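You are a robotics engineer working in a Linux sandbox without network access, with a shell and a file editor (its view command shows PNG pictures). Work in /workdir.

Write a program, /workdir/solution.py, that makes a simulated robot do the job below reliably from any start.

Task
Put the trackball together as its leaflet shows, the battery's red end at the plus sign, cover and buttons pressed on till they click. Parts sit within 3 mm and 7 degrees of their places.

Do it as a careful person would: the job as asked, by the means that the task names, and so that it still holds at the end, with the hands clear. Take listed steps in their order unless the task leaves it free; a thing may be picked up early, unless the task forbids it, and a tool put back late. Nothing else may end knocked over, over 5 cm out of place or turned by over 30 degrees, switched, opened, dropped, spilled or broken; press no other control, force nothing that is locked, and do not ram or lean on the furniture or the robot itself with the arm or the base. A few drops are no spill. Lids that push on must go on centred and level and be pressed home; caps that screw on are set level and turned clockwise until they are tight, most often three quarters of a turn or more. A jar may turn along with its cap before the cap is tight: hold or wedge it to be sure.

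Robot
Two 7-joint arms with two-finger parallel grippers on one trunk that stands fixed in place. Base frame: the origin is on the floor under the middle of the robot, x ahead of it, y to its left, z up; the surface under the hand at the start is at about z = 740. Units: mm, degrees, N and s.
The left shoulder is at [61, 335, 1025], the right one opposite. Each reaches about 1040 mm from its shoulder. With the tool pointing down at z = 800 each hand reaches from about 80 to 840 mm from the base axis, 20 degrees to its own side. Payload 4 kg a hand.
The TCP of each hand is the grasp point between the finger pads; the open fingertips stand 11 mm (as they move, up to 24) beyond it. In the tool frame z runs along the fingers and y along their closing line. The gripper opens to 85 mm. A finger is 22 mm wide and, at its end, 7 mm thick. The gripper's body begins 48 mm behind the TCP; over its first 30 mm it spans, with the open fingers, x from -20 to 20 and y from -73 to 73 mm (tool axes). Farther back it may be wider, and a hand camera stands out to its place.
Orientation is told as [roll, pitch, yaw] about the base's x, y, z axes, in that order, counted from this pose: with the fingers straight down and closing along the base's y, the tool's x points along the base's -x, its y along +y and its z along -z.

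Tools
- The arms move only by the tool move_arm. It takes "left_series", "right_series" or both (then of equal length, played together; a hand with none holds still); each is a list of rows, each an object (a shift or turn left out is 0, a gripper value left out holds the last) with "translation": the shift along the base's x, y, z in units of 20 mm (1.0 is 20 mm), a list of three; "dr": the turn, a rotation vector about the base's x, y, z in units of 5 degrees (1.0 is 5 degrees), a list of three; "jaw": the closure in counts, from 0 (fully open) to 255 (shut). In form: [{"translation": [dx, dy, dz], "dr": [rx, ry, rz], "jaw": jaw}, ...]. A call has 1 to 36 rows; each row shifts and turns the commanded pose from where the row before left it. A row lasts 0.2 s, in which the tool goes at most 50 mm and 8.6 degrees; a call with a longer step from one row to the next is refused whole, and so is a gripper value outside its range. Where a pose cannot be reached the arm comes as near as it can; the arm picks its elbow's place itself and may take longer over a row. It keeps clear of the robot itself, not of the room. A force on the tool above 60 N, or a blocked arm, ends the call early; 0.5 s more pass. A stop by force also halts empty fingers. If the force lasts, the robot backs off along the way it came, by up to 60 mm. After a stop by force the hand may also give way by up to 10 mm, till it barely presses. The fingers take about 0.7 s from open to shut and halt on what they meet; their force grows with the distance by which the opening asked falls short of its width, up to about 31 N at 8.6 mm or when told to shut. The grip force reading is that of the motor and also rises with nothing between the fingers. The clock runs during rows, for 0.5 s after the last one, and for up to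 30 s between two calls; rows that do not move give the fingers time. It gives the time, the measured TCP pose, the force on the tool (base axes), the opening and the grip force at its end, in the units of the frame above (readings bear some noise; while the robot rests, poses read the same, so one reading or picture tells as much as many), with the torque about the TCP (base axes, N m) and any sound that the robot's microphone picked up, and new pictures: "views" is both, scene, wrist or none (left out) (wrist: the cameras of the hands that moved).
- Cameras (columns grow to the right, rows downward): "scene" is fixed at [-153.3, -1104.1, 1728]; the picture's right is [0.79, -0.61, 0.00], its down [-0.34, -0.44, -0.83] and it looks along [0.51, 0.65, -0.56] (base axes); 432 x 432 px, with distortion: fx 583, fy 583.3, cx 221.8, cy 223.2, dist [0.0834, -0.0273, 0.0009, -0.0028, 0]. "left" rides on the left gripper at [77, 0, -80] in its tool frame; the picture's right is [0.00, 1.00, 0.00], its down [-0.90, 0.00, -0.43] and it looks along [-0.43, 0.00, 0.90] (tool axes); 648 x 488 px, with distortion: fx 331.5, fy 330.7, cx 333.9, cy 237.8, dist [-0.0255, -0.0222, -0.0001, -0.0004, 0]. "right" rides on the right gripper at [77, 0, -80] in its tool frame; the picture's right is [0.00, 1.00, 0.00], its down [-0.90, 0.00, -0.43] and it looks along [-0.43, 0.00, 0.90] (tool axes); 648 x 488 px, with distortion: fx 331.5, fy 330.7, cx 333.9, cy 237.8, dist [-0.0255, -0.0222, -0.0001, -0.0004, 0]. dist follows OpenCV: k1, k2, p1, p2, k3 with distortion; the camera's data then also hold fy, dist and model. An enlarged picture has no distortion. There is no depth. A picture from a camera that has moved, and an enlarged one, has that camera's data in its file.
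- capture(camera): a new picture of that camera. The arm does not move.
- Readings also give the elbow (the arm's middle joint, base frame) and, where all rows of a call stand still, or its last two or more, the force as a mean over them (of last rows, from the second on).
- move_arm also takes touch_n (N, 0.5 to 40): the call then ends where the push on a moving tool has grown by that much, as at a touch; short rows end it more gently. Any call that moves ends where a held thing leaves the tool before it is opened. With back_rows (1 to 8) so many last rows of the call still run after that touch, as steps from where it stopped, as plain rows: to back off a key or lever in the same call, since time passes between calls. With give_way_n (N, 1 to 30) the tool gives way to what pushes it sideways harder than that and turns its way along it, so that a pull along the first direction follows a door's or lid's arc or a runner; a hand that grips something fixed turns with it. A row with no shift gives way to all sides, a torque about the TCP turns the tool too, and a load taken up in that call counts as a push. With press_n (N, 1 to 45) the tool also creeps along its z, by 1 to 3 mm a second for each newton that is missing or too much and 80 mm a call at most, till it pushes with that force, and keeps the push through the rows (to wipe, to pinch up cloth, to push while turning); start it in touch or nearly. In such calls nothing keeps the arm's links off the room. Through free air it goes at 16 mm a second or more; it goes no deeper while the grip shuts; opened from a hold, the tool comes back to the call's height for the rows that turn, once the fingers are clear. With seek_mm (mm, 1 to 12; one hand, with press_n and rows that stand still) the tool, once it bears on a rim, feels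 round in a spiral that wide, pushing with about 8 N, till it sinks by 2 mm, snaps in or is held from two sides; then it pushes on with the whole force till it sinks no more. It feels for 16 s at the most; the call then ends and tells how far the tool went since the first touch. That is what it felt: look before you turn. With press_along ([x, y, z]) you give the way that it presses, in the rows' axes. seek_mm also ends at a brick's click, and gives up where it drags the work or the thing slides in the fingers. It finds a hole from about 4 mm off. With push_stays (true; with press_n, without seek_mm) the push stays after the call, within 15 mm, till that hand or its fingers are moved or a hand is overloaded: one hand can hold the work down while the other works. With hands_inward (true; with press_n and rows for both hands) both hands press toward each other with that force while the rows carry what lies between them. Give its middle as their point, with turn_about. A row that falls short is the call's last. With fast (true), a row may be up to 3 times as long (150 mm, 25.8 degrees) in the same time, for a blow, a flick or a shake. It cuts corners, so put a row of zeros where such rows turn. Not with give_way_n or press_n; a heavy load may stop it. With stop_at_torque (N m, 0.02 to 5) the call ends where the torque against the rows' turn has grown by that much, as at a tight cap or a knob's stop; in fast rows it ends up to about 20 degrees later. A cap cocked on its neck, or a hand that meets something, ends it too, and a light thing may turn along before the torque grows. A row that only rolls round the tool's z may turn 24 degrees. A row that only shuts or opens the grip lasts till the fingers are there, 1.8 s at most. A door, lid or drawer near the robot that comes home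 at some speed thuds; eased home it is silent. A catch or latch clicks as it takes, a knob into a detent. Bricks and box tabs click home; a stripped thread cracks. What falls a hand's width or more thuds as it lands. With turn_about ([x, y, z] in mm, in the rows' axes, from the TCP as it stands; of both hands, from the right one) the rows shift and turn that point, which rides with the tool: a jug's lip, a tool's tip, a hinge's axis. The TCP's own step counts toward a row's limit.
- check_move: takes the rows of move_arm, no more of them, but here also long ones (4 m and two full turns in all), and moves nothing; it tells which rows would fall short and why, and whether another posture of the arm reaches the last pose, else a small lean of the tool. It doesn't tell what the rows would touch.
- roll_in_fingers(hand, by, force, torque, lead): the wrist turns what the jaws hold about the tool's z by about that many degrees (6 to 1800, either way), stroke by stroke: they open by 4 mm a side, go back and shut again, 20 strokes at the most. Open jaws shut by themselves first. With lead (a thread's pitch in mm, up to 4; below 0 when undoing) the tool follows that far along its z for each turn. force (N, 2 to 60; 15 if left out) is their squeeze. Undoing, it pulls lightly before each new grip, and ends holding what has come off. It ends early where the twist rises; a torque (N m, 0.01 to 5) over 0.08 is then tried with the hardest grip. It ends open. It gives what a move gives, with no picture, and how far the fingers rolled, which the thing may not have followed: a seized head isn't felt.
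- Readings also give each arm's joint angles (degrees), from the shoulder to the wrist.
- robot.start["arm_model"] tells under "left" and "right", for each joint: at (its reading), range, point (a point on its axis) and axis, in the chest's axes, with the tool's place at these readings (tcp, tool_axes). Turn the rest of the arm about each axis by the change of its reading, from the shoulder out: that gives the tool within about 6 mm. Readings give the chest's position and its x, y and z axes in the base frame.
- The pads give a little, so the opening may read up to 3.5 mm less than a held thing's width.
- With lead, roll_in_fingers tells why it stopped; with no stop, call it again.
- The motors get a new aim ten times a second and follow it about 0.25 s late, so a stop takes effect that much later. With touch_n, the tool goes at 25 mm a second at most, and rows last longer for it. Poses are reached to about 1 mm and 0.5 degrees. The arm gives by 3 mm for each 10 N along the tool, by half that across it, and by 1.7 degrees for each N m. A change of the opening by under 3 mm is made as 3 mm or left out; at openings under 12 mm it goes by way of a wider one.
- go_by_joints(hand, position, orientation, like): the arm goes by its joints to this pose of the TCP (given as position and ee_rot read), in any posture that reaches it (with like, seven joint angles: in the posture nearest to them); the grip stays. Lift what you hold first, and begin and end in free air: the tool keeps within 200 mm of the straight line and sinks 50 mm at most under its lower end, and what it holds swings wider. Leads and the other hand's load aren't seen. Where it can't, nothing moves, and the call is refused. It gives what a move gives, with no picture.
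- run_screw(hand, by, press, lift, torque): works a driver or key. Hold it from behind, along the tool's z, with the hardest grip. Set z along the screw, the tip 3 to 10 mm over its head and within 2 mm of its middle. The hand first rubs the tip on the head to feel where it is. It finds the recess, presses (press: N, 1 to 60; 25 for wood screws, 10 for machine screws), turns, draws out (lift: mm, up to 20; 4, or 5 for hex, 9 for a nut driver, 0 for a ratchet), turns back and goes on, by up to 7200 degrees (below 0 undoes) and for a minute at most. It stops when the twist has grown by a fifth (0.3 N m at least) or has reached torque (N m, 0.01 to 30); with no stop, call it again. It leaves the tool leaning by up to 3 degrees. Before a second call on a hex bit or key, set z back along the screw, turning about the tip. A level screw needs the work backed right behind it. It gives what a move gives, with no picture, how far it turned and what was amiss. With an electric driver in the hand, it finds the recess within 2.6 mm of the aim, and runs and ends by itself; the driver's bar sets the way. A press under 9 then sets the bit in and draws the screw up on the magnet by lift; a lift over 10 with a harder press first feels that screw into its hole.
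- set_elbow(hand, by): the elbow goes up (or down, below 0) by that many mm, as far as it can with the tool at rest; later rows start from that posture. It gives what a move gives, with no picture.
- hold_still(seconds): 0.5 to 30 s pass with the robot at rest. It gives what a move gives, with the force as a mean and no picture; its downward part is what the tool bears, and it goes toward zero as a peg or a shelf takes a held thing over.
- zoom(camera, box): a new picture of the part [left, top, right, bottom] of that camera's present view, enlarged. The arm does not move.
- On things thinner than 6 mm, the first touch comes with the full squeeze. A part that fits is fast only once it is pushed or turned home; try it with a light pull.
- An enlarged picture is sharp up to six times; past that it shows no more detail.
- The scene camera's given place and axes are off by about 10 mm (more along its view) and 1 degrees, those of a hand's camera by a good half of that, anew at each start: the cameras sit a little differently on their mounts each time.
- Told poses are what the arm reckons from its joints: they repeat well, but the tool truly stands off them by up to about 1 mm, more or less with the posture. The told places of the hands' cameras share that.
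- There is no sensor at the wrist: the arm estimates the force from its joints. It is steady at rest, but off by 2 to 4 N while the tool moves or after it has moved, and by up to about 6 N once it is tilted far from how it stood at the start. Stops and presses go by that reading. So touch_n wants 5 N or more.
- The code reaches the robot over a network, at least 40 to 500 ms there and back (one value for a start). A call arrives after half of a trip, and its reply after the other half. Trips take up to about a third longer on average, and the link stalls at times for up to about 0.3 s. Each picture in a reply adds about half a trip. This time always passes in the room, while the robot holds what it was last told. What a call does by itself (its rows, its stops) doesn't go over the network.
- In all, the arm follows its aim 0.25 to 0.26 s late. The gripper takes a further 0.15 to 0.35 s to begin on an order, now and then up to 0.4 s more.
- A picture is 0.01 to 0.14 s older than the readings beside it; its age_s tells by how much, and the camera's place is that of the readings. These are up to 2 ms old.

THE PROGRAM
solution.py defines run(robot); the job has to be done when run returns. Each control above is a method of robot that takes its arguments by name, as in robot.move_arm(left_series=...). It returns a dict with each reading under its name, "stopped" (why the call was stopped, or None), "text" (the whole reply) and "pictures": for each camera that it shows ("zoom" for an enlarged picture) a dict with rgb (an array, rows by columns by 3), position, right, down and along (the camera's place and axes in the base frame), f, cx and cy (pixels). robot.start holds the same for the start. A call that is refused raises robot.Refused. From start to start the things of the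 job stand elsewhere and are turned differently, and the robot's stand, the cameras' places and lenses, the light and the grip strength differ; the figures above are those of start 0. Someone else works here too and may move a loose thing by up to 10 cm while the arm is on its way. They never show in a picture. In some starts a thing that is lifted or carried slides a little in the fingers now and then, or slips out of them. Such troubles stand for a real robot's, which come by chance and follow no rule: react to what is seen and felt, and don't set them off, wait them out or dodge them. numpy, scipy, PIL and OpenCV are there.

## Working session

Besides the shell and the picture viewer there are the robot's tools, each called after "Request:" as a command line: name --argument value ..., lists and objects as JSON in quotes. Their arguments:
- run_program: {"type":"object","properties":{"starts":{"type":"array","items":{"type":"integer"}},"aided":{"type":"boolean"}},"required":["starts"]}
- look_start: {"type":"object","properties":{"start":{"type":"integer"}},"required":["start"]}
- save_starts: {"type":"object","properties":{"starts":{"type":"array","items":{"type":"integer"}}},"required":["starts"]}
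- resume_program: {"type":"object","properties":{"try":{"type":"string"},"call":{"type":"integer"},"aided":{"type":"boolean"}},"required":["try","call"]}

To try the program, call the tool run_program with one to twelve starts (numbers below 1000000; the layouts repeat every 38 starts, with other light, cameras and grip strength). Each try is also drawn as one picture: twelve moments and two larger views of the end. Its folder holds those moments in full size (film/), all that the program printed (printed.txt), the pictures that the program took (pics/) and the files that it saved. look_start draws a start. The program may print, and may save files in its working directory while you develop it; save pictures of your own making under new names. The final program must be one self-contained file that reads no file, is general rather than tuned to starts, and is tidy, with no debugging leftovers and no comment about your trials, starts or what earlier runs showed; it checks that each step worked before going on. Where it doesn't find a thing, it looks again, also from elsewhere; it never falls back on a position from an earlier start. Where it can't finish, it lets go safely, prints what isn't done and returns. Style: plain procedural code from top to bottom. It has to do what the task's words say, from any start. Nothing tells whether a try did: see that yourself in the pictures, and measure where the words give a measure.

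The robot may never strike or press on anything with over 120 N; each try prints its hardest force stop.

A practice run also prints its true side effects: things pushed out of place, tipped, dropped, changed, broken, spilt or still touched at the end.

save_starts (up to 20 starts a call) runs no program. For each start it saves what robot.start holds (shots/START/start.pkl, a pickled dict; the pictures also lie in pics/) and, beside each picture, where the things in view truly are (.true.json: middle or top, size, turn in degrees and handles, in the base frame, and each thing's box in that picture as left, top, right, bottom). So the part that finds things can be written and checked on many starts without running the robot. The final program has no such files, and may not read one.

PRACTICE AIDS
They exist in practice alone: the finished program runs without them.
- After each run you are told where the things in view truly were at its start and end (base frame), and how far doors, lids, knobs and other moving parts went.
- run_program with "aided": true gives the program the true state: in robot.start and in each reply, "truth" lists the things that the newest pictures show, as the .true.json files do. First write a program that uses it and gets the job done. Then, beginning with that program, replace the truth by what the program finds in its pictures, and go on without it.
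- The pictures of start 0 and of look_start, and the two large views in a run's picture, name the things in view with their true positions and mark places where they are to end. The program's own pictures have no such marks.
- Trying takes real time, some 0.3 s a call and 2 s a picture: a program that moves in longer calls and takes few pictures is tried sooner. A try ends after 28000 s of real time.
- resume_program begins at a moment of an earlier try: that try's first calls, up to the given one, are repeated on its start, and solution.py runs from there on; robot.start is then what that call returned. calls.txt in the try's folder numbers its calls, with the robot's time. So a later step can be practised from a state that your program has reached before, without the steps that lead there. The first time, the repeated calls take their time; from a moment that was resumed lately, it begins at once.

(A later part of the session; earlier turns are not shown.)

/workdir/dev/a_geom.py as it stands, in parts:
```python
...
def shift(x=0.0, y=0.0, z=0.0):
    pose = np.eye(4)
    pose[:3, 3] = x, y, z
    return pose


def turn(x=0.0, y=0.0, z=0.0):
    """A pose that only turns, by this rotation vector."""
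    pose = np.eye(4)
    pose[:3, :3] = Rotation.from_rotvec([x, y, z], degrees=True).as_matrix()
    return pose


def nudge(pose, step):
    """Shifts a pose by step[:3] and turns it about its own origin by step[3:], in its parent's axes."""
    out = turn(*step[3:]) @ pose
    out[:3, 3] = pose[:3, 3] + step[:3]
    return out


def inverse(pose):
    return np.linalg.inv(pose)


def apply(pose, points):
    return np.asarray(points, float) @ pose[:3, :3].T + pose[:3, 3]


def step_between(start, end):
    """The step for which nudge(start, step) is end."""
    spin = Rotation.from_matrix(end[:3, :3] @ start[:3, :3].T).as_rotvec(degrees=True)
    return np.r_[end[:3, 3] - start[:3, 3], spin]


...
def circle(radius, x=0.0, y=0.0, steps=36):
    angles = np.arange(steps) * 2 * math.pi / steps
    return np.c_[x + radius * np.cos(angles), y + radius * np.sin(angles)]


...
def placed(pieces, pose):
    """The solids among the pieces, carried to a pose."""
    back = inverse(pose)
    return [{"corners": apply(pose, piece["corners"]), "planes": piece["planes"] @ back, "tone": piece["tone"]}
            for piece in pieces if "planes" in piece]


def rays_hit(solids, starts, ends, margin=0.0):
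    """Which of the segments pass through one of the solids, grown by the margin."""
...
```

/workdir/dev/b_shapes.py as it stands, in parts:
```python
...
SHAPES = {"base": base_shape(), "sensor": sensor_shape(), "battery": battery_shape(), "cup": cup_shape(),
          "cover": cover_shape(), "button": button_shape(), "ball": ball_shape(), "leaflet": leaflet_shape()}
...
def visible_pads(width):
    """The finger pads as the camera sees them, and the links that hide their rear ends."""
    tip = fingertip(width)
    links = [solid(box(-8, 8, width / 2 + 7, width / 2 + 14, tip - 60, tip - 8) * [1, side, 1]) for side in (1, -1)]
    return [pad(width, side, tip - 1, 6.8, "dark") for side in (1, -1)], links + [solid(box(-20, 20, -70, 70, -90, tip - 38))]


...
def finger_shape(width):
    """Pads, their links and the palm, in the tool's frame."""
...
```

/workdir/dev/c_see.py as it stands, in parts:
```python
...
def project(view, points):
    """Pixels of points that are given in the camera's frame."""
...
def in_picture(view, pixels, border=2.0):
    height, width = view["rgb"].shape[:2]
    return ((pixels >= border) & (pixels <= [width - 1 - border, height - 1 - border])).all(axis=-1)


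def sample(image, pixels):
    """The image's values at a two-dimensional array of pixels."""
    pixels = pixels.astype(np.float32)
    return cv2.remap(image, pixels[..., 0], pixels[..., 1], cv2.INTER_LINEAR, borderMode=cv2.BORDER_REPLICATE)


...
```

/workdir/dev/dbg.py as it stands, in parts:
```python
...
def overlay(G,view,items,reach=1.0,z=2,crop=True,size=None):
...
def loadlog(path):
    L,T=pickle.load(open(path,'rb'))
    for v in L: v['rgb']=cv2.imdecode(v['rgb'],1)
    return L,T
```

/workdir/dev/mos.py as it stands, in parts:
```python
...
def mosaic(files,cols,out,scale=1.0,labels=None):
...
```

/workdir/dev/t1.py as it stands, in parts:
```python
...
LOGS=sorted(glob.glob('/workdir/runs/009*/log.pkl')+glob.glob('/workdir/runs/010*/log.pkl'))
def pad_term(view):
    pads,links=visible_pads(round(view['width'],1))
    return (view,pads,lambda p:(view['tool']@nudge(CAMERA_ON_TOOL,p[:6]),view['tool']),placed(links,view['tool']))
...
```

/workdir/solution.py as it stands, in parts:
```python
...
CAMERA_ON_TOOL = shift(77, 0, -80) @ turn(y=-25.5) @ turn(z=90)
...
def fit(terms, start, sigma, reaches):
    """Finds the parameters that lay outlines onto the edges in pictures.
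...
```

View /tmp/m.png

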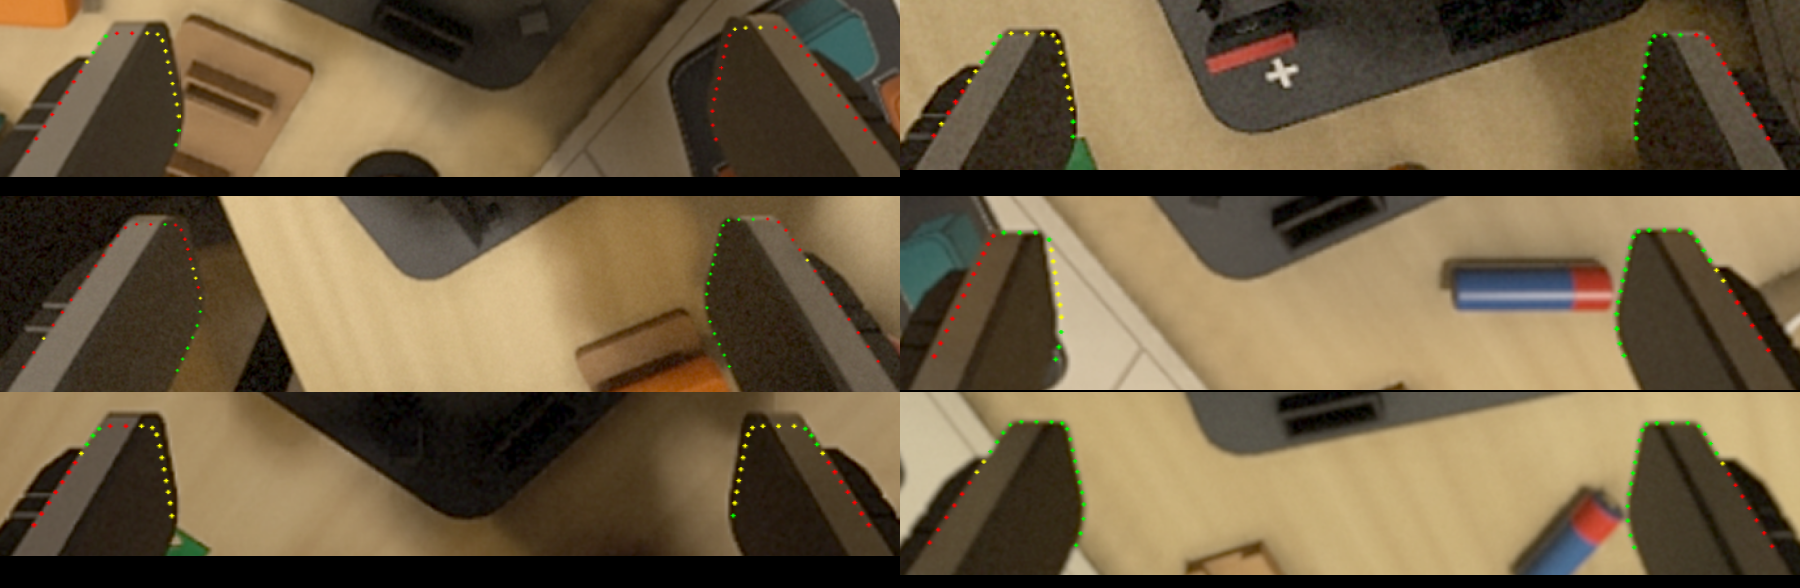

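```bash
cd /workdir/dev && cat > t3.py <<'E'
from t1 import *
for f in LOGS:
    L,T=loadlog(f)
    b=[t for t in T if t['name']=='trackball base'][0];B=shift(*b['centre'][:2],740)@turn(z=b['yaw'])
    for h in('left','right'):
        V=[v for v in L if v['hand']==h and v['tag']!='start']
        for v in V: v['w0']=v['width'];v['width']=85.2
        m,c,n=fit([pad_term(v) for v in V],np.zeros(6),[5,5,8,.3,.3,.3],[14,12,8,5,5]) 
        m,c,n=fit([pad_term(v) for v in V],m,[3,3,3,.6,.6,.6],[3,3,2,2,1,1]) 
        def bt(v): return (v,SHAPES['base'],lambda p:(v['tool']@nudge(CAMERA_ON_TOOL,p[:6]),nudge(B,[p[6],p[7],p[9],0,0,p[8]])),placed(finger_shape(85),v['tool']))
        p,c2,n2=fit([bt(v) for v in V],np.r_[m,0,0,0,0],[5,5,5,1,1,1,5,5,3,0.01],[8,6,4,4,2,2,1,1,1])
        m2,c,n=fit([pad_term(v) for v in V],np.r_[m[:3],p[3:6]],[3,3,3,.001,.001,.001],[3,3,2,2,1,1]) 
        print(f[18:-8],h[0],np.ptp([v['w0'] for v in V]).round(1),m,(n[:,1].sum()/n[:,0].sum()).round(2),'|',p[:9],(n2[:,1].sum()/n2[:,0].sum()).round(2),'d',p[:3]-m2[:3],V[0]['focal'])
E
python3 t3.py
```

```text
start0 l 0.0 [ 3.42 -0.39  1.73  0.02  0.07 -0.33] 0.68 | [ 4.65 -1.81  2.18 -0.41 -0.14 -0.8  -1.27  1.69  0.38] 0.95 d [0.94 0.09 0.15] [331.5 330.7]
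start0 r 0.0 [-1.91  9.17 -8.03  0.13 -0.03 -0.25] 0.62 | [-0.63  9.47 -5.45  0.12 -0.55 -0.28  0.42  1.14  0.36] 0.91 d [0.44 0.36 1.9 ] [331.5 330.7]
start13 l 0.0 [ 1.56  3.63 -1.66 -0.01  0.06 -0.32] 0.61 | [ 2.89  1.28  0.51 -0.56 -0.34 -0.85 -1.19  0.2  -0.21] 0.94 d [ 0.68 -0.55  1.67] [331.5 330.7]
start13 r 0.0 [ 3.93 -5.94 -9.74  0.04  0.14 -0.07] 0.62 | [ 5.91 -5.92 -7.82  0.09 -0.37 -0.1   1.41 -0.95 -0.34] 0.85 d [ 1.21 -0.06  1.2 ] [331.5 330.7]
start10 l 0.0 [-3.6  -6.17 -3.54  0.15  0.06 -0.23] 0.64 | [-3.45 -5.95 -2.89  0.23  0.2  -0.17  2.2  -0.06  0.25] 0.91 d [ 0.35 -0.01  0.84] [331.5 330.7]
start10 r 0.0 [ 0.15 -4.18 -5.96 -0.3   0.08  0.42] 0.66 | [ 0.86 -4.89 -3.54 -0.69 -0.29  0.37 -0.03 -0.82  0.2 ] 0.88 d [0.17 0.11 1.86] [331.5 330.7]
start17 l 0.0 [ 10.29  -5.53 -11.3   -0.14   0.09   0.12] 0.63 | [ 11.79  -7.75 -11.37  -0.67  -0.23  -0.28  -0.01  -1.39   0.28] 0.95 d [ 1.07 -0.52 -0.68] [331.5 330.7]
start17 r 0.0 [-2.74 -0.23 -4.12 -0.07  0.03  0.33] 0.61 | [-5.21 -2.98  3.79 -0.4  -0.3   0.29 -0.26  0.45  0.24] 0.91 d [-3.07 -2.08  7.63] [331.5 330.7]
start19 l 0.0 [ 3.17 -0.06 -6.86  0.04  0.14 -0.14] 0.63 | [ 4.2  -0.86 -7.41 -0.25 -0.03 -0.38 -1.59 -0.6  -0.39] 0.93 d [ 0.76  0.1  -0.79] [331.5 330.7]
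start19 r 0.0 [ 0.63  3.38  0.13  0.33  0.17 -0.59] 0.62 | [ 1.    3.    1.38  0.18  0.58 -0.8  -1.07  1.47 -0.4 ] 0.89 d [0.92 0.2  1.81] [331.5 330.7]
start2 l 0.0 [-0.99  5.99 -7.66  0.06  0.11 -0.29] 0.65 | [-0.53  4.89 -7.24 -0.21  0.26 -0.65 -1.4   0.52  0.21] 0.97 d [ 0.65 -0.06  0.67] [331.5 330.7]
start2 r 0.0 [-3.06  1.38 -0.67 -0.06 -0.06  0.15] 0.6 | [-1.54  2.35  3.11  0.16 -0.76  0.29 -0.64  0.98  0.09] 0.91 d [0.52 0.36 2.88] [331.5 330.7]
start22 l 0.0 [-2.46 -0.55 -1.87  0.21  0.1  -0.32] 0.61 | [-2.4  -1.42 -2.22 -0.12  0.17 -0.52  1.64 -0.31 -0.25] 0.87 d [ 0.16  0.02 -0.27] [331.5 330.7]
start22 r 0.0 [  4.51   1.32 -13.88   0.27   0.    -0.22] 0.62 | [  6.59   2.78 -10.88   0.64  -0.71   0.03   0.85  -1.31  -0.5 ] 0.9 d [0.9  0.35 1.99] [331.5 330.7]
start23 l 0.0 [-7.2  -2.02  1.81 -0.12  0.05 -0.08] 0.66 | [-6.33 -3.14  2.19 -0.51 -0.07 -0.34 -1.11 -1.56  0.31] 0.94 d [ 0.72 -0.09  0.19] [331.5 330.7]
start23 r 0.0 [ 0.05  0.26  0.86  0.28  0.08 -0.36] 0.59 | [ 1.25  1.    2.93  0.36 -0.15 -0.17 -0.05 -0.13  0.16] 0.86 d [0.93 0.32 1.78] [331.5 330.7]
start25 l 0.0 [-0.52 -1.72 -6.85 -0.07  0.09 -0.07] 0.57 | [-1.   -3.18 -8.03 -0.53  0.53 -0.38  1.17  1.1  -0.21] 0.87 d [ 0.23 -0.12 -0.65] [331.5 330.7]
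start25 r 0.0 [ 4.81  0.03  0.03  0.27  0.07 -0.34] 0.66 | [ 5.1   1.39  2.44  0.6   0.05 -0.19  2.25 -0.99 -0.26] 0.92 d [0.27 0.54 2.39] [331.5 330.7]
start29 l 0.0 [-3.38 -3.82  8.14  0.19 -0.01 -0.35] 0.67 | [-1.64 -3.69  9.74  0.18 -0.69 -0.51 -0.77 -0.81  0.25] 0.94 d [0.89 0.37 0.74] [331.5 330.7]
start29 r 0.0 [  0.41   0.62 -16.12   0.03   0.04   0.01] 0.65 | [  1.8    0.32 -12.97  -0.12  -0.28  -0.09  -0.77   1.02   0.21] 0.94 d [0.85 0.16 2.73] [331.5 330.7]
start5 l 0.0 [ 2.47  1.36 -1.19  0.06  0.13 -0.02] 0.66 | [ 2.95  3.56 -1.59  0.73  0.13  0.36  0.02 -0.07  0.15] 0.88 d [ 0.45  0.38 -0.43] [331.5 330.7]
start5 r 0.0 [ 5.25 -1.87  8.49 -0.11  0.08  0.16] 0.64 | [ 5.68 -1.31 11.15  0.09  0.1   0.18  0.38  2.04  0.21] 0.94 d [0.44 0.23 2.68] [331.5 330.7]
start6 l 0.0 [-0.46  1.74 -5.45 -0.02  0.01  0.11] 0.69 | [ 0.81  1.84 -4.26 -0.03 -0.41  0.06  0.37  1.19 -0.14] 0.91 d [0.62 0.22 0.62] [331.5 330.7]
start6 r 0.0 [-5.93  0.51 15.93  0.04  0.07 -0.04] 0.65 | [-4.13 -0.23 18.71 -0.2  -0.5  -0.14 -0.33 -0.87 -0.22] 0.88 d [ 1.15 -0.23  2.08] [331.5 330.7]
start7 l 0.0 [ -2.16   4.73 -11.65  -0.08   0.05  -0.15] 0.67 | [  0.32   2.63 -11.08  -0.84  -0.94  -0.47  -0.26  -0.5    0.09] 0.93 d [ 0.85 -0.14 -0.66] [331.5 330.7]
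start7 r 0.0 [ 1.46 -4.84 -7.96 -0.06  0.07  0.47] 0.63 | [ 2.36 -2.87 -5.42  0.43 -0.18  0.95 -0.72  0.03  0.08] 0.91 d [0.44 0.3  2.28] [331.5 330.7]
start9 l 0.0 [ 0.71  4.43 -0.92 -0.04  0.05 -0.21] 0.62 | [ 2.08  2.89  0.34 -0.47 -0.4  -0.62  0.39 -0.48  0.1 ] 0.93 d [ 0.65 -0.15  0.71] [331.5 330.7]
start9 r 0.0 [  5.33  -3.64 -11.38  -0.25   0.08   0.38] 0.66 | [ 7.04 -2.52 -8.41 -0.02 -0.46  0.4  -0.69 -0.77 -0.03] 0.89 d [0.88 0.61 2.19] [331.5 330.7]
```

```bash
cd /workdir/dev && cat > t4.py <<'E'
from t1 import *
for f in LOGS[:8:2]:
    L,T=loadlog(f)
    for h in('left','right'):
        print(f[18:-8],h,*[step_between(v['read'],v['tool'])[:3].round(1) for v in L if v['hand']==h])
L,T=loadlog('/workdir/runs/010_start17/log.pkl');out=[]
for m in ([-2.74,-0.23,-4.12,-0.07,0.03,0.33],[-5.9,-3.1,1.7,-0.4,-0.3,0.29]):
  for v in [v for v in L if v['hand']=='right'][2:6]:
    t=pad_term(v);c,p=t[2](np.array(m))
    out.append(overlay(G,v,[(c,t[1],p,t[3])],size=800))
mosaic([out[i] for i in (0,4,1,5,2,6,3,7)],2,'/tmp/m.png')
E
python3 t4.py
```

```text
start0 left [-1.5  1.  -1.6] [-0.8  0.9 -1.9] [-1.4  0.9 -1.3] [-0.8  0.6 -0.9] [-0.9  1.3 -2.1] [-1.1  1.3 -1.5] [-1.4  1.1 -1.5]
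start0 right [1.1 0.7 0.4] [0.7 0.3 0.2] [0.6 1.1 0.3] [1.2 0.2 0.3] [1.2 0.8 0.3] [0.9 0.5 0.7] [0.7 0.  0.3] [1.1 0.4 1. ]
start10 left [ 1.3  0.4 -1.1] [ 1.3  0.2 -1.2] [ 1.2  0.6 -1.1] [ 1.3  0.6 -1.1] [ 0.9  0.5 -1.4] [ 1.3  0.6 -1.3] [ 1.2  0.7 -0.6] [ 1.5  0.5 -1.2]
start10 right [-0.2 -0.8  0.6] [ 0.5 -0.6  0.9] [-0.2 -0.8  0.6] [ 0.  -0.6  0.7] [-0.1 -1.3 -0.1] [-0.5 -0.7 -0.1] [-0.8  0.2  0.3]
start19 left [-0.5 -1.4 -1.6] [-0.4 -1.3 -1.5] [-0.7 -1.2 -1.4] [-0.8 -1.3 -1.8] [-0.8 -1.  -1.4] [-0.5 -1.1 -1.4] [-0.7 -1.4 -1.6] [-0.7 -0.9 -1.8]
start19 right [-0.2  0.8  0.4] [-0.5  1.3  0.7] [-0.5  1.3  0.1] [-0.6  1.4  0.6] [-0.4  0.8  0.5] [-0.1  1.1  0.2] [-0.5  0.8  0.2] [-0.4  0.7  0.5]
start22 left [ 1.1 -0.7 -1.1] [ 1.4 -0.4 -1.3] [ 1.9 -0.6 -1.4] [ 0.8 -0.6 -0.8] [ 0.7 -0.4 -1.6] [ 1.2 -0.4 -1.5] [ 0.8 -0.5 -1. ] [ 1.4 -0.8 -1.2]
start22 right [-0.6 -0.3  0.5] [-0.7 -0.5  0.9] [-0.9 -0.7  0.8] [-0.4 -0.8  0.5] [-0.3 -0.5  1.2] [-0.6 -0.3 -0.3] [-0.9  0.3  0.4]
```

View /tmp/m.png

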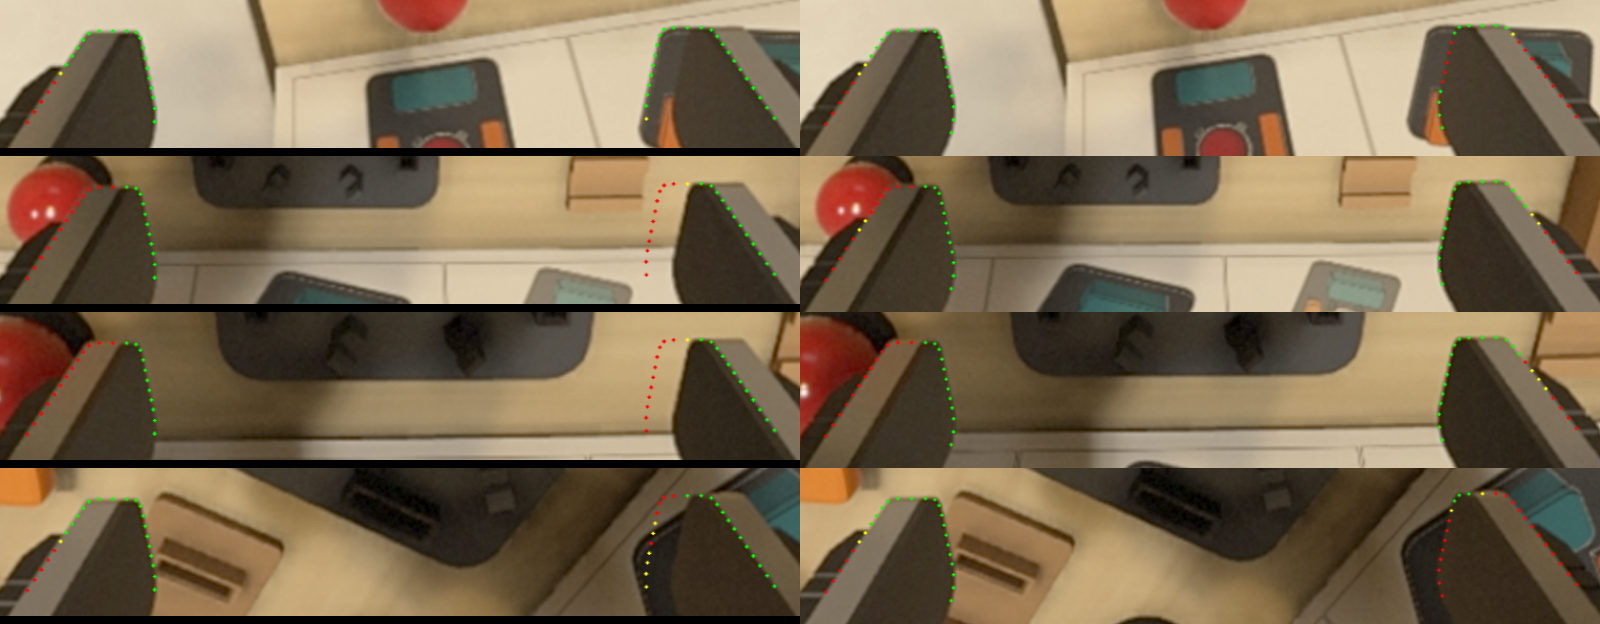

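```bash
cd /workdir/dev && sed -i 's/pad(width, side, tip - 1, 6.8, "dark")/pad(width, side, tip + 0.3, 6.8, "dark")/' b_shapes.py && cat > t3.py <<'E'
from t1 import *
D=[]
for f in LOGS:
    L,T=loadlog(f)
    b=[t for t in T if t['name']=='trackball base'][0];B=shift(*b['centre'][:2],740)@turn(z=b['yaw'])
    for h in('left','right'):
        V=[v for v in L if v['hand']==h and v['tag']!='start']
        off=np.mean([step_between(v['read'],v['tool'])[:3] for v in V],axis=0)
        m,c,n=fit([pad_term(v) for v in V],np.zeros(6),[5,5,8,.3,.3,.3],[14,12,8,5,5]) 
        def bt(v): return (v,SHAPES['base'],lambda p:(v['tool']@nudge(CAMERA_ON_TOOL,p[:6]),nudge(B,[p[6],p[7],p[9],0,0,p[8]])),placed(finger_shape(85),v['tool']))
        p,c2,n2=fit([bt(v) for v in V],np.r_[m,0,0,0,0],[5,5,5,1,1,1,5,5,3,0.01],[8,6,4,4,2,2,1,1,1])
        q,c,n=fit([pad_term(v) for v in V]+[bt(v) for v in V],p,[3,3,3,1,1,1,3,3,3,3],[3,3,2,2,1,1]) 
        k=len(V);D.append(np.r_[q[:6]-p[:6],q[9]-off[2]])
        print(f[18:-8],h[0],q,'off',off,'d',q[:6]-p[:6],(n[:k,1].sum()/n[:k,0].sum()).round(2),(n[k:,1].sum()/n[k:,0].sum()).round(2),(n2[:,1].sum()/n2[:,0].sum()).round(2))
print(np.mean(D,0),np.std(D,0),np.sqrt(np.diag(c)))
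E
python3 t3.py
```

```text
start0 l [ 3.64 -1.9   2.99 -0.41  0.03 -0.83 -1.25  1.71  0.38 -0.94] off [-1.06  1.03 -1.54] d [-1.01 -0.09  0.8  -0.    0.17 -0.02] 0.66 0.94 0.95
start0 r [-1.2   8.95 -6.34  0.02 -0.42 -0.31  0.39  1.16  0.36  0.66] off [0.91 0.47 0.47] d [-0.57 -0.51 -0.89 -0.09  0.14 -0.02] 0.6 0.92 0.91
start13 l [ 2.09  2.11 -0.17 -0.42 -0.16 -0.79 -1.34  0.22 -0.22  0.4 ] off [-1.13  1.25 -1.82] d [-0.8   0.81 -0.69  0.13  0.19  0.06] 0.59 0.93 0.94
start13 r [ 4.71 -5.94 -8.28  0.07 -0.12 -0.09  1.43 -1.05 -0.44  0.1 ] off [0.63 0.17 0.64] d [-1.18 -0.03 -0.45 -0.02  0.24  0.01] 0.61 0.84 0.85
start10 l [-3.89 -5.95 -2.46  0.23  0.28 -0.18  2.19 -0.04  0.27 -0.5 ] off [ 1.24  0.53 -1.13] d [-0.44 -0.01  0.43 -0.    0.08 -0.01] 0.62 0.91 0.91
start10 r [ 0.61 -5.06 -4.06 -0.72 -0.23  0.36 -0.07 -0.83  0.2   0.4 ] off [-0.16 -0.63  0.39] d [-0.25 -0.25 -0.52 -0.05  0.07 -0.01] 0.64 0.87 0.88
start17 l [ 11.05  -7.43 -10.22  -0.61  -0.08  -0.28  -0.06  -1.36   0.28  -1.45] off [-0.21 -1.07 -2.08] d [-0.74  0.31  1.14  0.06  0.16 -0.  ] 0.62 0.93 0.95
start17 r [-5.82 -3.24  2.41 -0.44 -0.16  0.26 -0.28  0.42  0.26  1.2 ] off [-0.42  0.5   0.24] d [-0.61 -0.26 -1.37 -0.04  0.14 -0.03] 0.57 0.9 0.91
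start19 l [ 3.19 -1.23 -5.57 -0.29  0.18 -0.48 -1.55 -0.59 -0.3  -2.11] off [-0.68 -1.18 -1.57] d [-1.03 -0.36  1.83 -0.05  0.21 -0.1 ] 0.64 0.92 0.93
start19 r [-0.16  2.81  0.57  0.14  0.83 -0.77 -1.09  1.42 -0.46  0.56] off [-0.44  1.07  0.4 ] d [-1.17 -0.19 -0.81 -0.04  0.25  0.03] 0.63 0.88 0.89
start2 l [-1.1   4.95 -7.04 -0.21  0.38 -0.66 -1.44  0.54  0.21 -0.33] off [-0.48 -0.89 -1.02] d [-0.58  0.05  0.2   0.01  0.12 -0.01] 0.62 0.96 0.97
start2 r [-2.04  1.77  1.18  0.06 -0.65  0.23 -0.67  1.05  0.14  1.9 ] off [-0.65  0.57  0.09] d [-0.5  -0.59 -1.93 -0.1   0.11 -0.06] 0.61 0.89 0.91
start22 l [-2.46 -1.48 -0.83 -0.13  0.17 -0.53  1.64 -0.3  -0.24 -1.38] off [ 1.17 -0.53 -1.26] d [-0.07 -0.05  1.43 -0.    0.   -0.02] 0.6 0.87 0.87
start22 r [  5.61   2.22 -12.2    0.54  -0.49  -0.02   0.69  -1.36  -0.5    1.  ] off [-0.65 -0.43  0.57] d [-0.96 -0.55 -1.32 -0.1   0.21 -0.04] 0.61 0.88 0.9
start23 l [-7.06 -3.11  2.84 -0.51  0.09 -0.36 -1.14 -1.53  0.35 -0.8 ] off [-0.69 -1.3  -1.55] d [-0.73  0.02  0.65  0.    0.16 -0.03] 0.63 0.94 0.94
start23 r [ 0.45  0.53  1.96  0.29  0.03 -0.22 -0.09 -0.19  0.21  0.76] off [-0.66  0.61  0.4 ] d [-0.8  -0.45 -0.98 -0.08  0.18 -0.04] 0.58 0.85 0.87
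start25 l [-1.07 -3.05 -6.29 -0.5   0.52 -0.4   1.15  1.1  -0.18 -1.64] off [ 0.97  1.09 -1.45] d [-0.08  0.11  1.73  0.03 -0.01 -0.02] 0.57 0.87 0.87
start25 r [ 4.87  0.53  1.08  0.48  0.11 -0.27  2.03 -0.86 -0.16  1.44] off [ 0.5  -0.84  0.46] d [-0.23 -0.86 -1.35 -0.13  0.06 -0.08] 0.65 0.89 0.92
start29 l [-2.62 -4.41  9.86  0.04 -0.48 -0.58 -0.7  -0.76  0.3  -0.34] off [-0.86 -1.19 -1.22] d [-0.98 -0.74  0.13 -0.15  0.2  -0.09] 0.65 0.93 0.94
start29 r [  0.75   0.01 -14.96  -0.17  -0.05  -0.13  -0.81   0.99   0.27   1.68] off [-0.47  0.74  0.79] d [-1.06 -0.32 -1.99 -0.05  0.24 -0.03] 0.65 0.92 0.94
start5 l [ 2.51  3.09 -0.03  0.64  0.2   0.37  0.1  -0.03  0.14 -1.53] off [-0.36 -1.08 -0.94] d [-0.44 -0.47  1.55 -0.09  0.06  0.01] 0.65 0.88 0.89
start5 r [ 5.1  -1.6   9.54  0.02  0.24  0.2   0.37  2.02  0.17  1.42] off [-0.04  0.52  0.63] d [-0.61 -0.25 -1.63 -0.07  0.15  0.03] 0.63 0.92 0.94
start6 l [ 0.19  1.54 -3.85 -0.09 -0.3   0.04  0.37  1.26 -0.14 -0.46] off [ 0.75  0.97 -1.33] d [-0.62 -0.3   0.41 -0.06  0.11 -0.01] 0.66 0.91 0.91
start6 r [-5.7   0.3  17.37 -0.09 -0.08 -0.05 -0.42 -0.94 -0.37  0.59] off [ 0.23 -0.97  0.48] d [-1.57  0.55 -1.35  0.11  0.43  0.09] 0.64 0.86 0.88
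start7 l [-0.59  2.66 -9.7  -0.81 -0.74 -0.56 -0.28 -0.46  0.22 -1.65] off [ 0.29 -1.02 -0.88] d [-0.93  0.04  1.39  0.03  0.2  -0.09] 0.65 0.92 0.94
start7 r [ 1.89 -3.36 -6.72  0.36 -0.06  0.9  -0.81  0.09  0.11  1.19] off [-0.72  0.33  0.33] d [-0.48 -0.49 -1.3  -0.07  0.11 -0.05] 0.62 0.9 0.91
start9 l [ 1.19  3.03  0.91 -0.46 -0.23 -0.63  0.31 -0.41  0.09 -0.72] off [ 0.75 -1.01 -1.06] d [-0.89  0.13  0.57  0.01  0.18 -0.01] 0.61 0.93 0.93
start9 r [ 5.77 -3.51 -9.55 -0.22 -0.17  0.38 -0.74 -0.74 -0.02  0.63] off [-0.91 -0.02  0.41] d [-1.28 -0.98 -1.14 -0.2   0.3  -0.02] 0.63 0.86 0.89
[-0.74 -0.2  -0.2  -0.04  0.16 -0.02  0.45] [0.36 0.39 1.18 0.07 0.09 0.04 0.67] [0.15 0.11 0.11 0.03 0.04 0.04 0.06 0.05 0.07 0.17]
```

```bash
cd /workdir/dev && cat > t5.py <<'E'
from t1 import *
import collections
KIND={'trackball base':'base','sensor board':'sensor','blue battery':'battery','bearing cup':'cup','palm cover':'cover','click button':'button','trackball ball':'ball'}
PTS={'base':[('base',[[x,y,8] for x in(-50,0,50) for y in(-12,-20,58)]),('wood',np.c_[circle(98,steps=24),np.zeros(24)])],'sensor':[('sensor',[[x,y,2] for x in(-17,17) for y in(-8,8)])],'battery':[('blue',[[x,y,6] for x in(-15,-5) for y in (-3,3)]),('bred',[[17,y,6] for y in(-3,3)])],
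 'cup':[('cuprim',np.c_[circle(24.5,steps=12),np.full(12,16)]),('cupfloor',np.c_[circle(18,steps=12),np.full(12,4)])],'cover':[('cover',[[x,y,24] for x in(-25,25) for y in (-10,10)])],'button':[('button',[[0,y,20] for y in(-15,0,15)])],'ball':[('ball',np.c_[circle(12,steps=8),np.full(8,10)])],
 'button holder':[('holder',[[0,y,6] for y in(-15,0,15)])],'card cradle':[('cradle',[[x,y,5] for x in (-10,10) for y in(-11,11)])],'care box':[('tray',[[x,y,5] for x in (-60,0) for y in(-60,0)])],'trackball leaflet':[('leaf',[[x,-90,8] for x in (-150,-50,50,150)])]}
S=collections.defaultdict(list);M={}
for f in LOGS:
    L,T=loadlog(f)
    b=[t for t in T if t['name']=='trackball base'][0];B=shift(*b['centre'][:2],740)@turn(z=b['yaw'])
    for h in('left','right'):
        V=[v for v in L if v['hand']==h and v['tag']!='start']
        m,c,n=fit([pad_term(v) for v in V],np.zeros(6),[5,5,8,.3,.3,.3],[14,12,8,5,5]) 
        def bt(v): return (v,SHAPES['base'],lambda p:(v['tool']@nudge(CAMERA_ON_TOOL,p[:6]),nudge(B,[p[6],p[7],0,0,0,p[8]])),placed(finger_shape(85),v['tool']))
        p,c2,n2=fit([bt(v) for v in V],np.r_[m,0,0,0],[5,5,5,1,1,1,5,5,3],[8,6,4,4,2,2,1,1,1]);M[f,h]=p[:6]
        C=collections.defaultdict(list)
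        for v in V[:3]:
            cam=v['tool']@nudge(CAMERA_ON_TOOL,p[:6]);im=np.log(cv2.GaussianBlur(v['rgb'].astype('float32'),(0,0),1)+8)
            for t in T:
                k=KIND.get(t['name'],t['name'])
                if k not in PTS or (t['tilt'] and k!='ball'): continue
                P=shift(*t['centre'][:2],t['centre'][2] if k in('ball','battery') else t['foot_top_z'][0])@turn(z=t['yaw'])
                for nm,pts in PTS[k]:
                    w=apply(P,pts);px=project(v,apply(inverse(cam),w));ok=in_picture(v,px)&~rays_hit(placed(finger_shape(85),v['tool']),w,cam[:3,3],2)
                    if ok.sum()>1: c=sample(im,px[ok][None])[0];C[nm].append(np.median(np.c_[c[:,0]-c[:,1],c[:,2]-c[:,1],c[:,1]],0))
        w=np.median(C['wood'],0);S['woodabs'].append(w)
        for k in C:
            for c in C[k]: S[k].append(c-w);S[k+'_abs'].append(c)
pickle.dump(M,open('/tmp/mounts.pkl','wb'))
for k in sorted(S): print('%-13s'%k,len(S[k]),*[np.percentile(np.array(S[k])[:,i],[0,5,50,95,100]) for i in range(3)])
E
python3 t5.py
```

```text
ball          57 [1.15 1.33 1.52 1.61 1.66] [0.09 0.17 0.22 0.29 0.31] [-2.16 -2.04 -1.75 -1.55 -1.51]
ball_abs      57 [1.41 1.57 1.76 1.85 1.9 ] [-0.38 -0.37 -0.29 -0.19 -0.18] [2.49 2.76 3.08 3.41 3.57]
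base          76 [-0.16 -0.16 -0.13 -0.09 -0.06] [0.25 0.31 0.36 0.38 0.4 ] [-1.98 -1.76 -1.01 -0.74 -0.58]
base_abs      76 [0.04 0.05 0.1  0.14 0.15] [-0.26 -0.22 -0.16 -0.09 -0.03] [2.7  3.09 3.82 4.19 4.44]
blue          54 [-0.76 -0.71 -0.47 -0.22 -0.2 ] [0.54 0.59 0.82 0.99 1.  ] [-1.6  -1.29 -0.62 -0.29 -0.17]
blue_abs      54 [-0.52 -0.45 -0.24  0.02  0.05] [0.02 0.06 0.29 0.45 0.51] [3.21 3.67 4.26 4.57 4.64]
bred          55 [0.57 0.6  1.12 1.34 1.42] [0.   0.03 0.08 0.17 0.21] [-2.   -1.67 -1.11 -0.52 -0.41]
bred_abs      55 [0.8  0.85 1.33 1.58 1.67] [-0.52 -0.51 -0.43 -0.33 -0.25] [3.03 3.24 3.8  4.37 4.48]
button        111 [0.41 0.45 0.53 0.65 0.69] [-0.97 -0.92 -0.71 -0.37 -0.23] [-1.16 -0.85 -0.38 -0.22 -0.1 ]
button_abs    111 [0.61 0.66 0.76 0.87 0.92] [-1.49 -1.44 -1.21 -0.87 -0.73] [3.73 3.98 4.46 4.74 4.84]
cover         65 [-1.04 -1.02 -0.92 -0.82 -0.75] [0.31 0.35 0.41 0.43 0.45] [-0.84 -0.67 -0.41 -0.25 -0.19]
cover_abs     65 [-0.86 -0.79 -0.68 -0.55 -0.54] [-0.23 -0.17 -0.11 -0.03  0.03] [4.01 4.1  4.43 4.72 4.84]
cradle        57 [-0.    0.13  0.16  0.24  0.29] [-0.31 -0.18 -0.09  0.28  0.33] [-1.52 -1.19 -0.31 -0.11 -0.07]
cradle_abs    57 [0.21 0.29 0.4  0.48 0.52] [-0.79 -0.71 -0.6  -0.22 -0.21] [3.25 3.76 4.48 4.85 5.05]
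cupfloor      59 [-0.15 -0.14 -0.11 -0.06  0.03] [0.01 0.17 0.29 0.33 0.35] [-0.73 -0.48  0.06  0.22  0.3 ]
cupfloor_abs  59 [0.04 0.07 0.13 0.19 0.26] [-0.51 -0.38 -0.23 -0.12 -0.06] [4.3  4.32 4.92 5.12 5.35]
cuprim        59 [-0.14 -0.13 -0.11 -0.04  0.01] [0.08 0.2  0.28 0.32 0.33] [-0.51 -0.31  0.16  0.35  0.39]
cuprim_abs    59 [0.05 0.08 0.13 0.18 0.22] [-0.44 -0.34 -0.25 -0.13 -0.08] [4.47 4.54 5.02 5.24 5.44]
holder        69 [0.13 0.15 0.19 0.53 0.57] [-0.94 -0.87 -0.08 -0.    0.17] [-2.08 -1.18 -0.65 -0.34 -0.27]
holder_abs    69 [0.32 0.38 0.42 0.77 0.81] [-1.47 -1.37 -0.62 -0.49 -0.34] [2.77 3.67 4.22 4.57 4.82]
leaf          74 [-0.12 -0.11 -0.09 -0.04 -0.03] [0.15 0.17 0.25 0.28 0.31] [-0.55 -0.23  0.08  0.19  0.41]
leaf_abs      74 [0.07 0.1  0.14 0.19 0.23] [-0.38 -0.35 -0.27 -0.19 -0.16] [4.2  4.51 4.91 5.17 5.32]
sensor        58 [-1.24 -1.12 -0.85 -0.52 -0.47] [-0.38 -0.33 -0.23 -0.    0.07] [-1.59 -0.74 -0.37 -0.16  0.01]
sensor_abs    58 [-1.08 -0.9  -0.65 -0.28 -0.23] [-0.9  -0.86 -0.73 -0.53 -0.43] [3.38 4.05 4.5  4.69 4.91]
tray          29 [0.21 0.22 0.24 0.29 0.31] [-0.24 -0.23 -0.17 -0.13 -0.1 ] [-1.68 -1.53 -0.53 -0.37 -0.32]
tray_abs      29 [0.4  0.4  0.48 0.52 0.52] [-0.8  -0.76 -0.69 -0.6  -0.56] [3.1  3.34 4.29 4.64 4.77]
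wood          81 [-0.03 -0.01  0.    0.02  0.06] [-0.09 -0.02  0.    0.03  0.04] [-0.49 -0.22  0.    0.11  0.23]
wood_abs      81 [0.14 0.19 0.24 0.28 0.3 ] [-0.63 -0.57 -0.52 -0.42 -0.4 ] [4.45 4.57 4.84 5.08 5.3 ]
woodabs       28 [0.16 0.19 0.24 0.28 0.28] [-0.57 -0.56 -0.52 -0.43 -0.41] [4.64 4.67 4.86 5.1  5.15]
```

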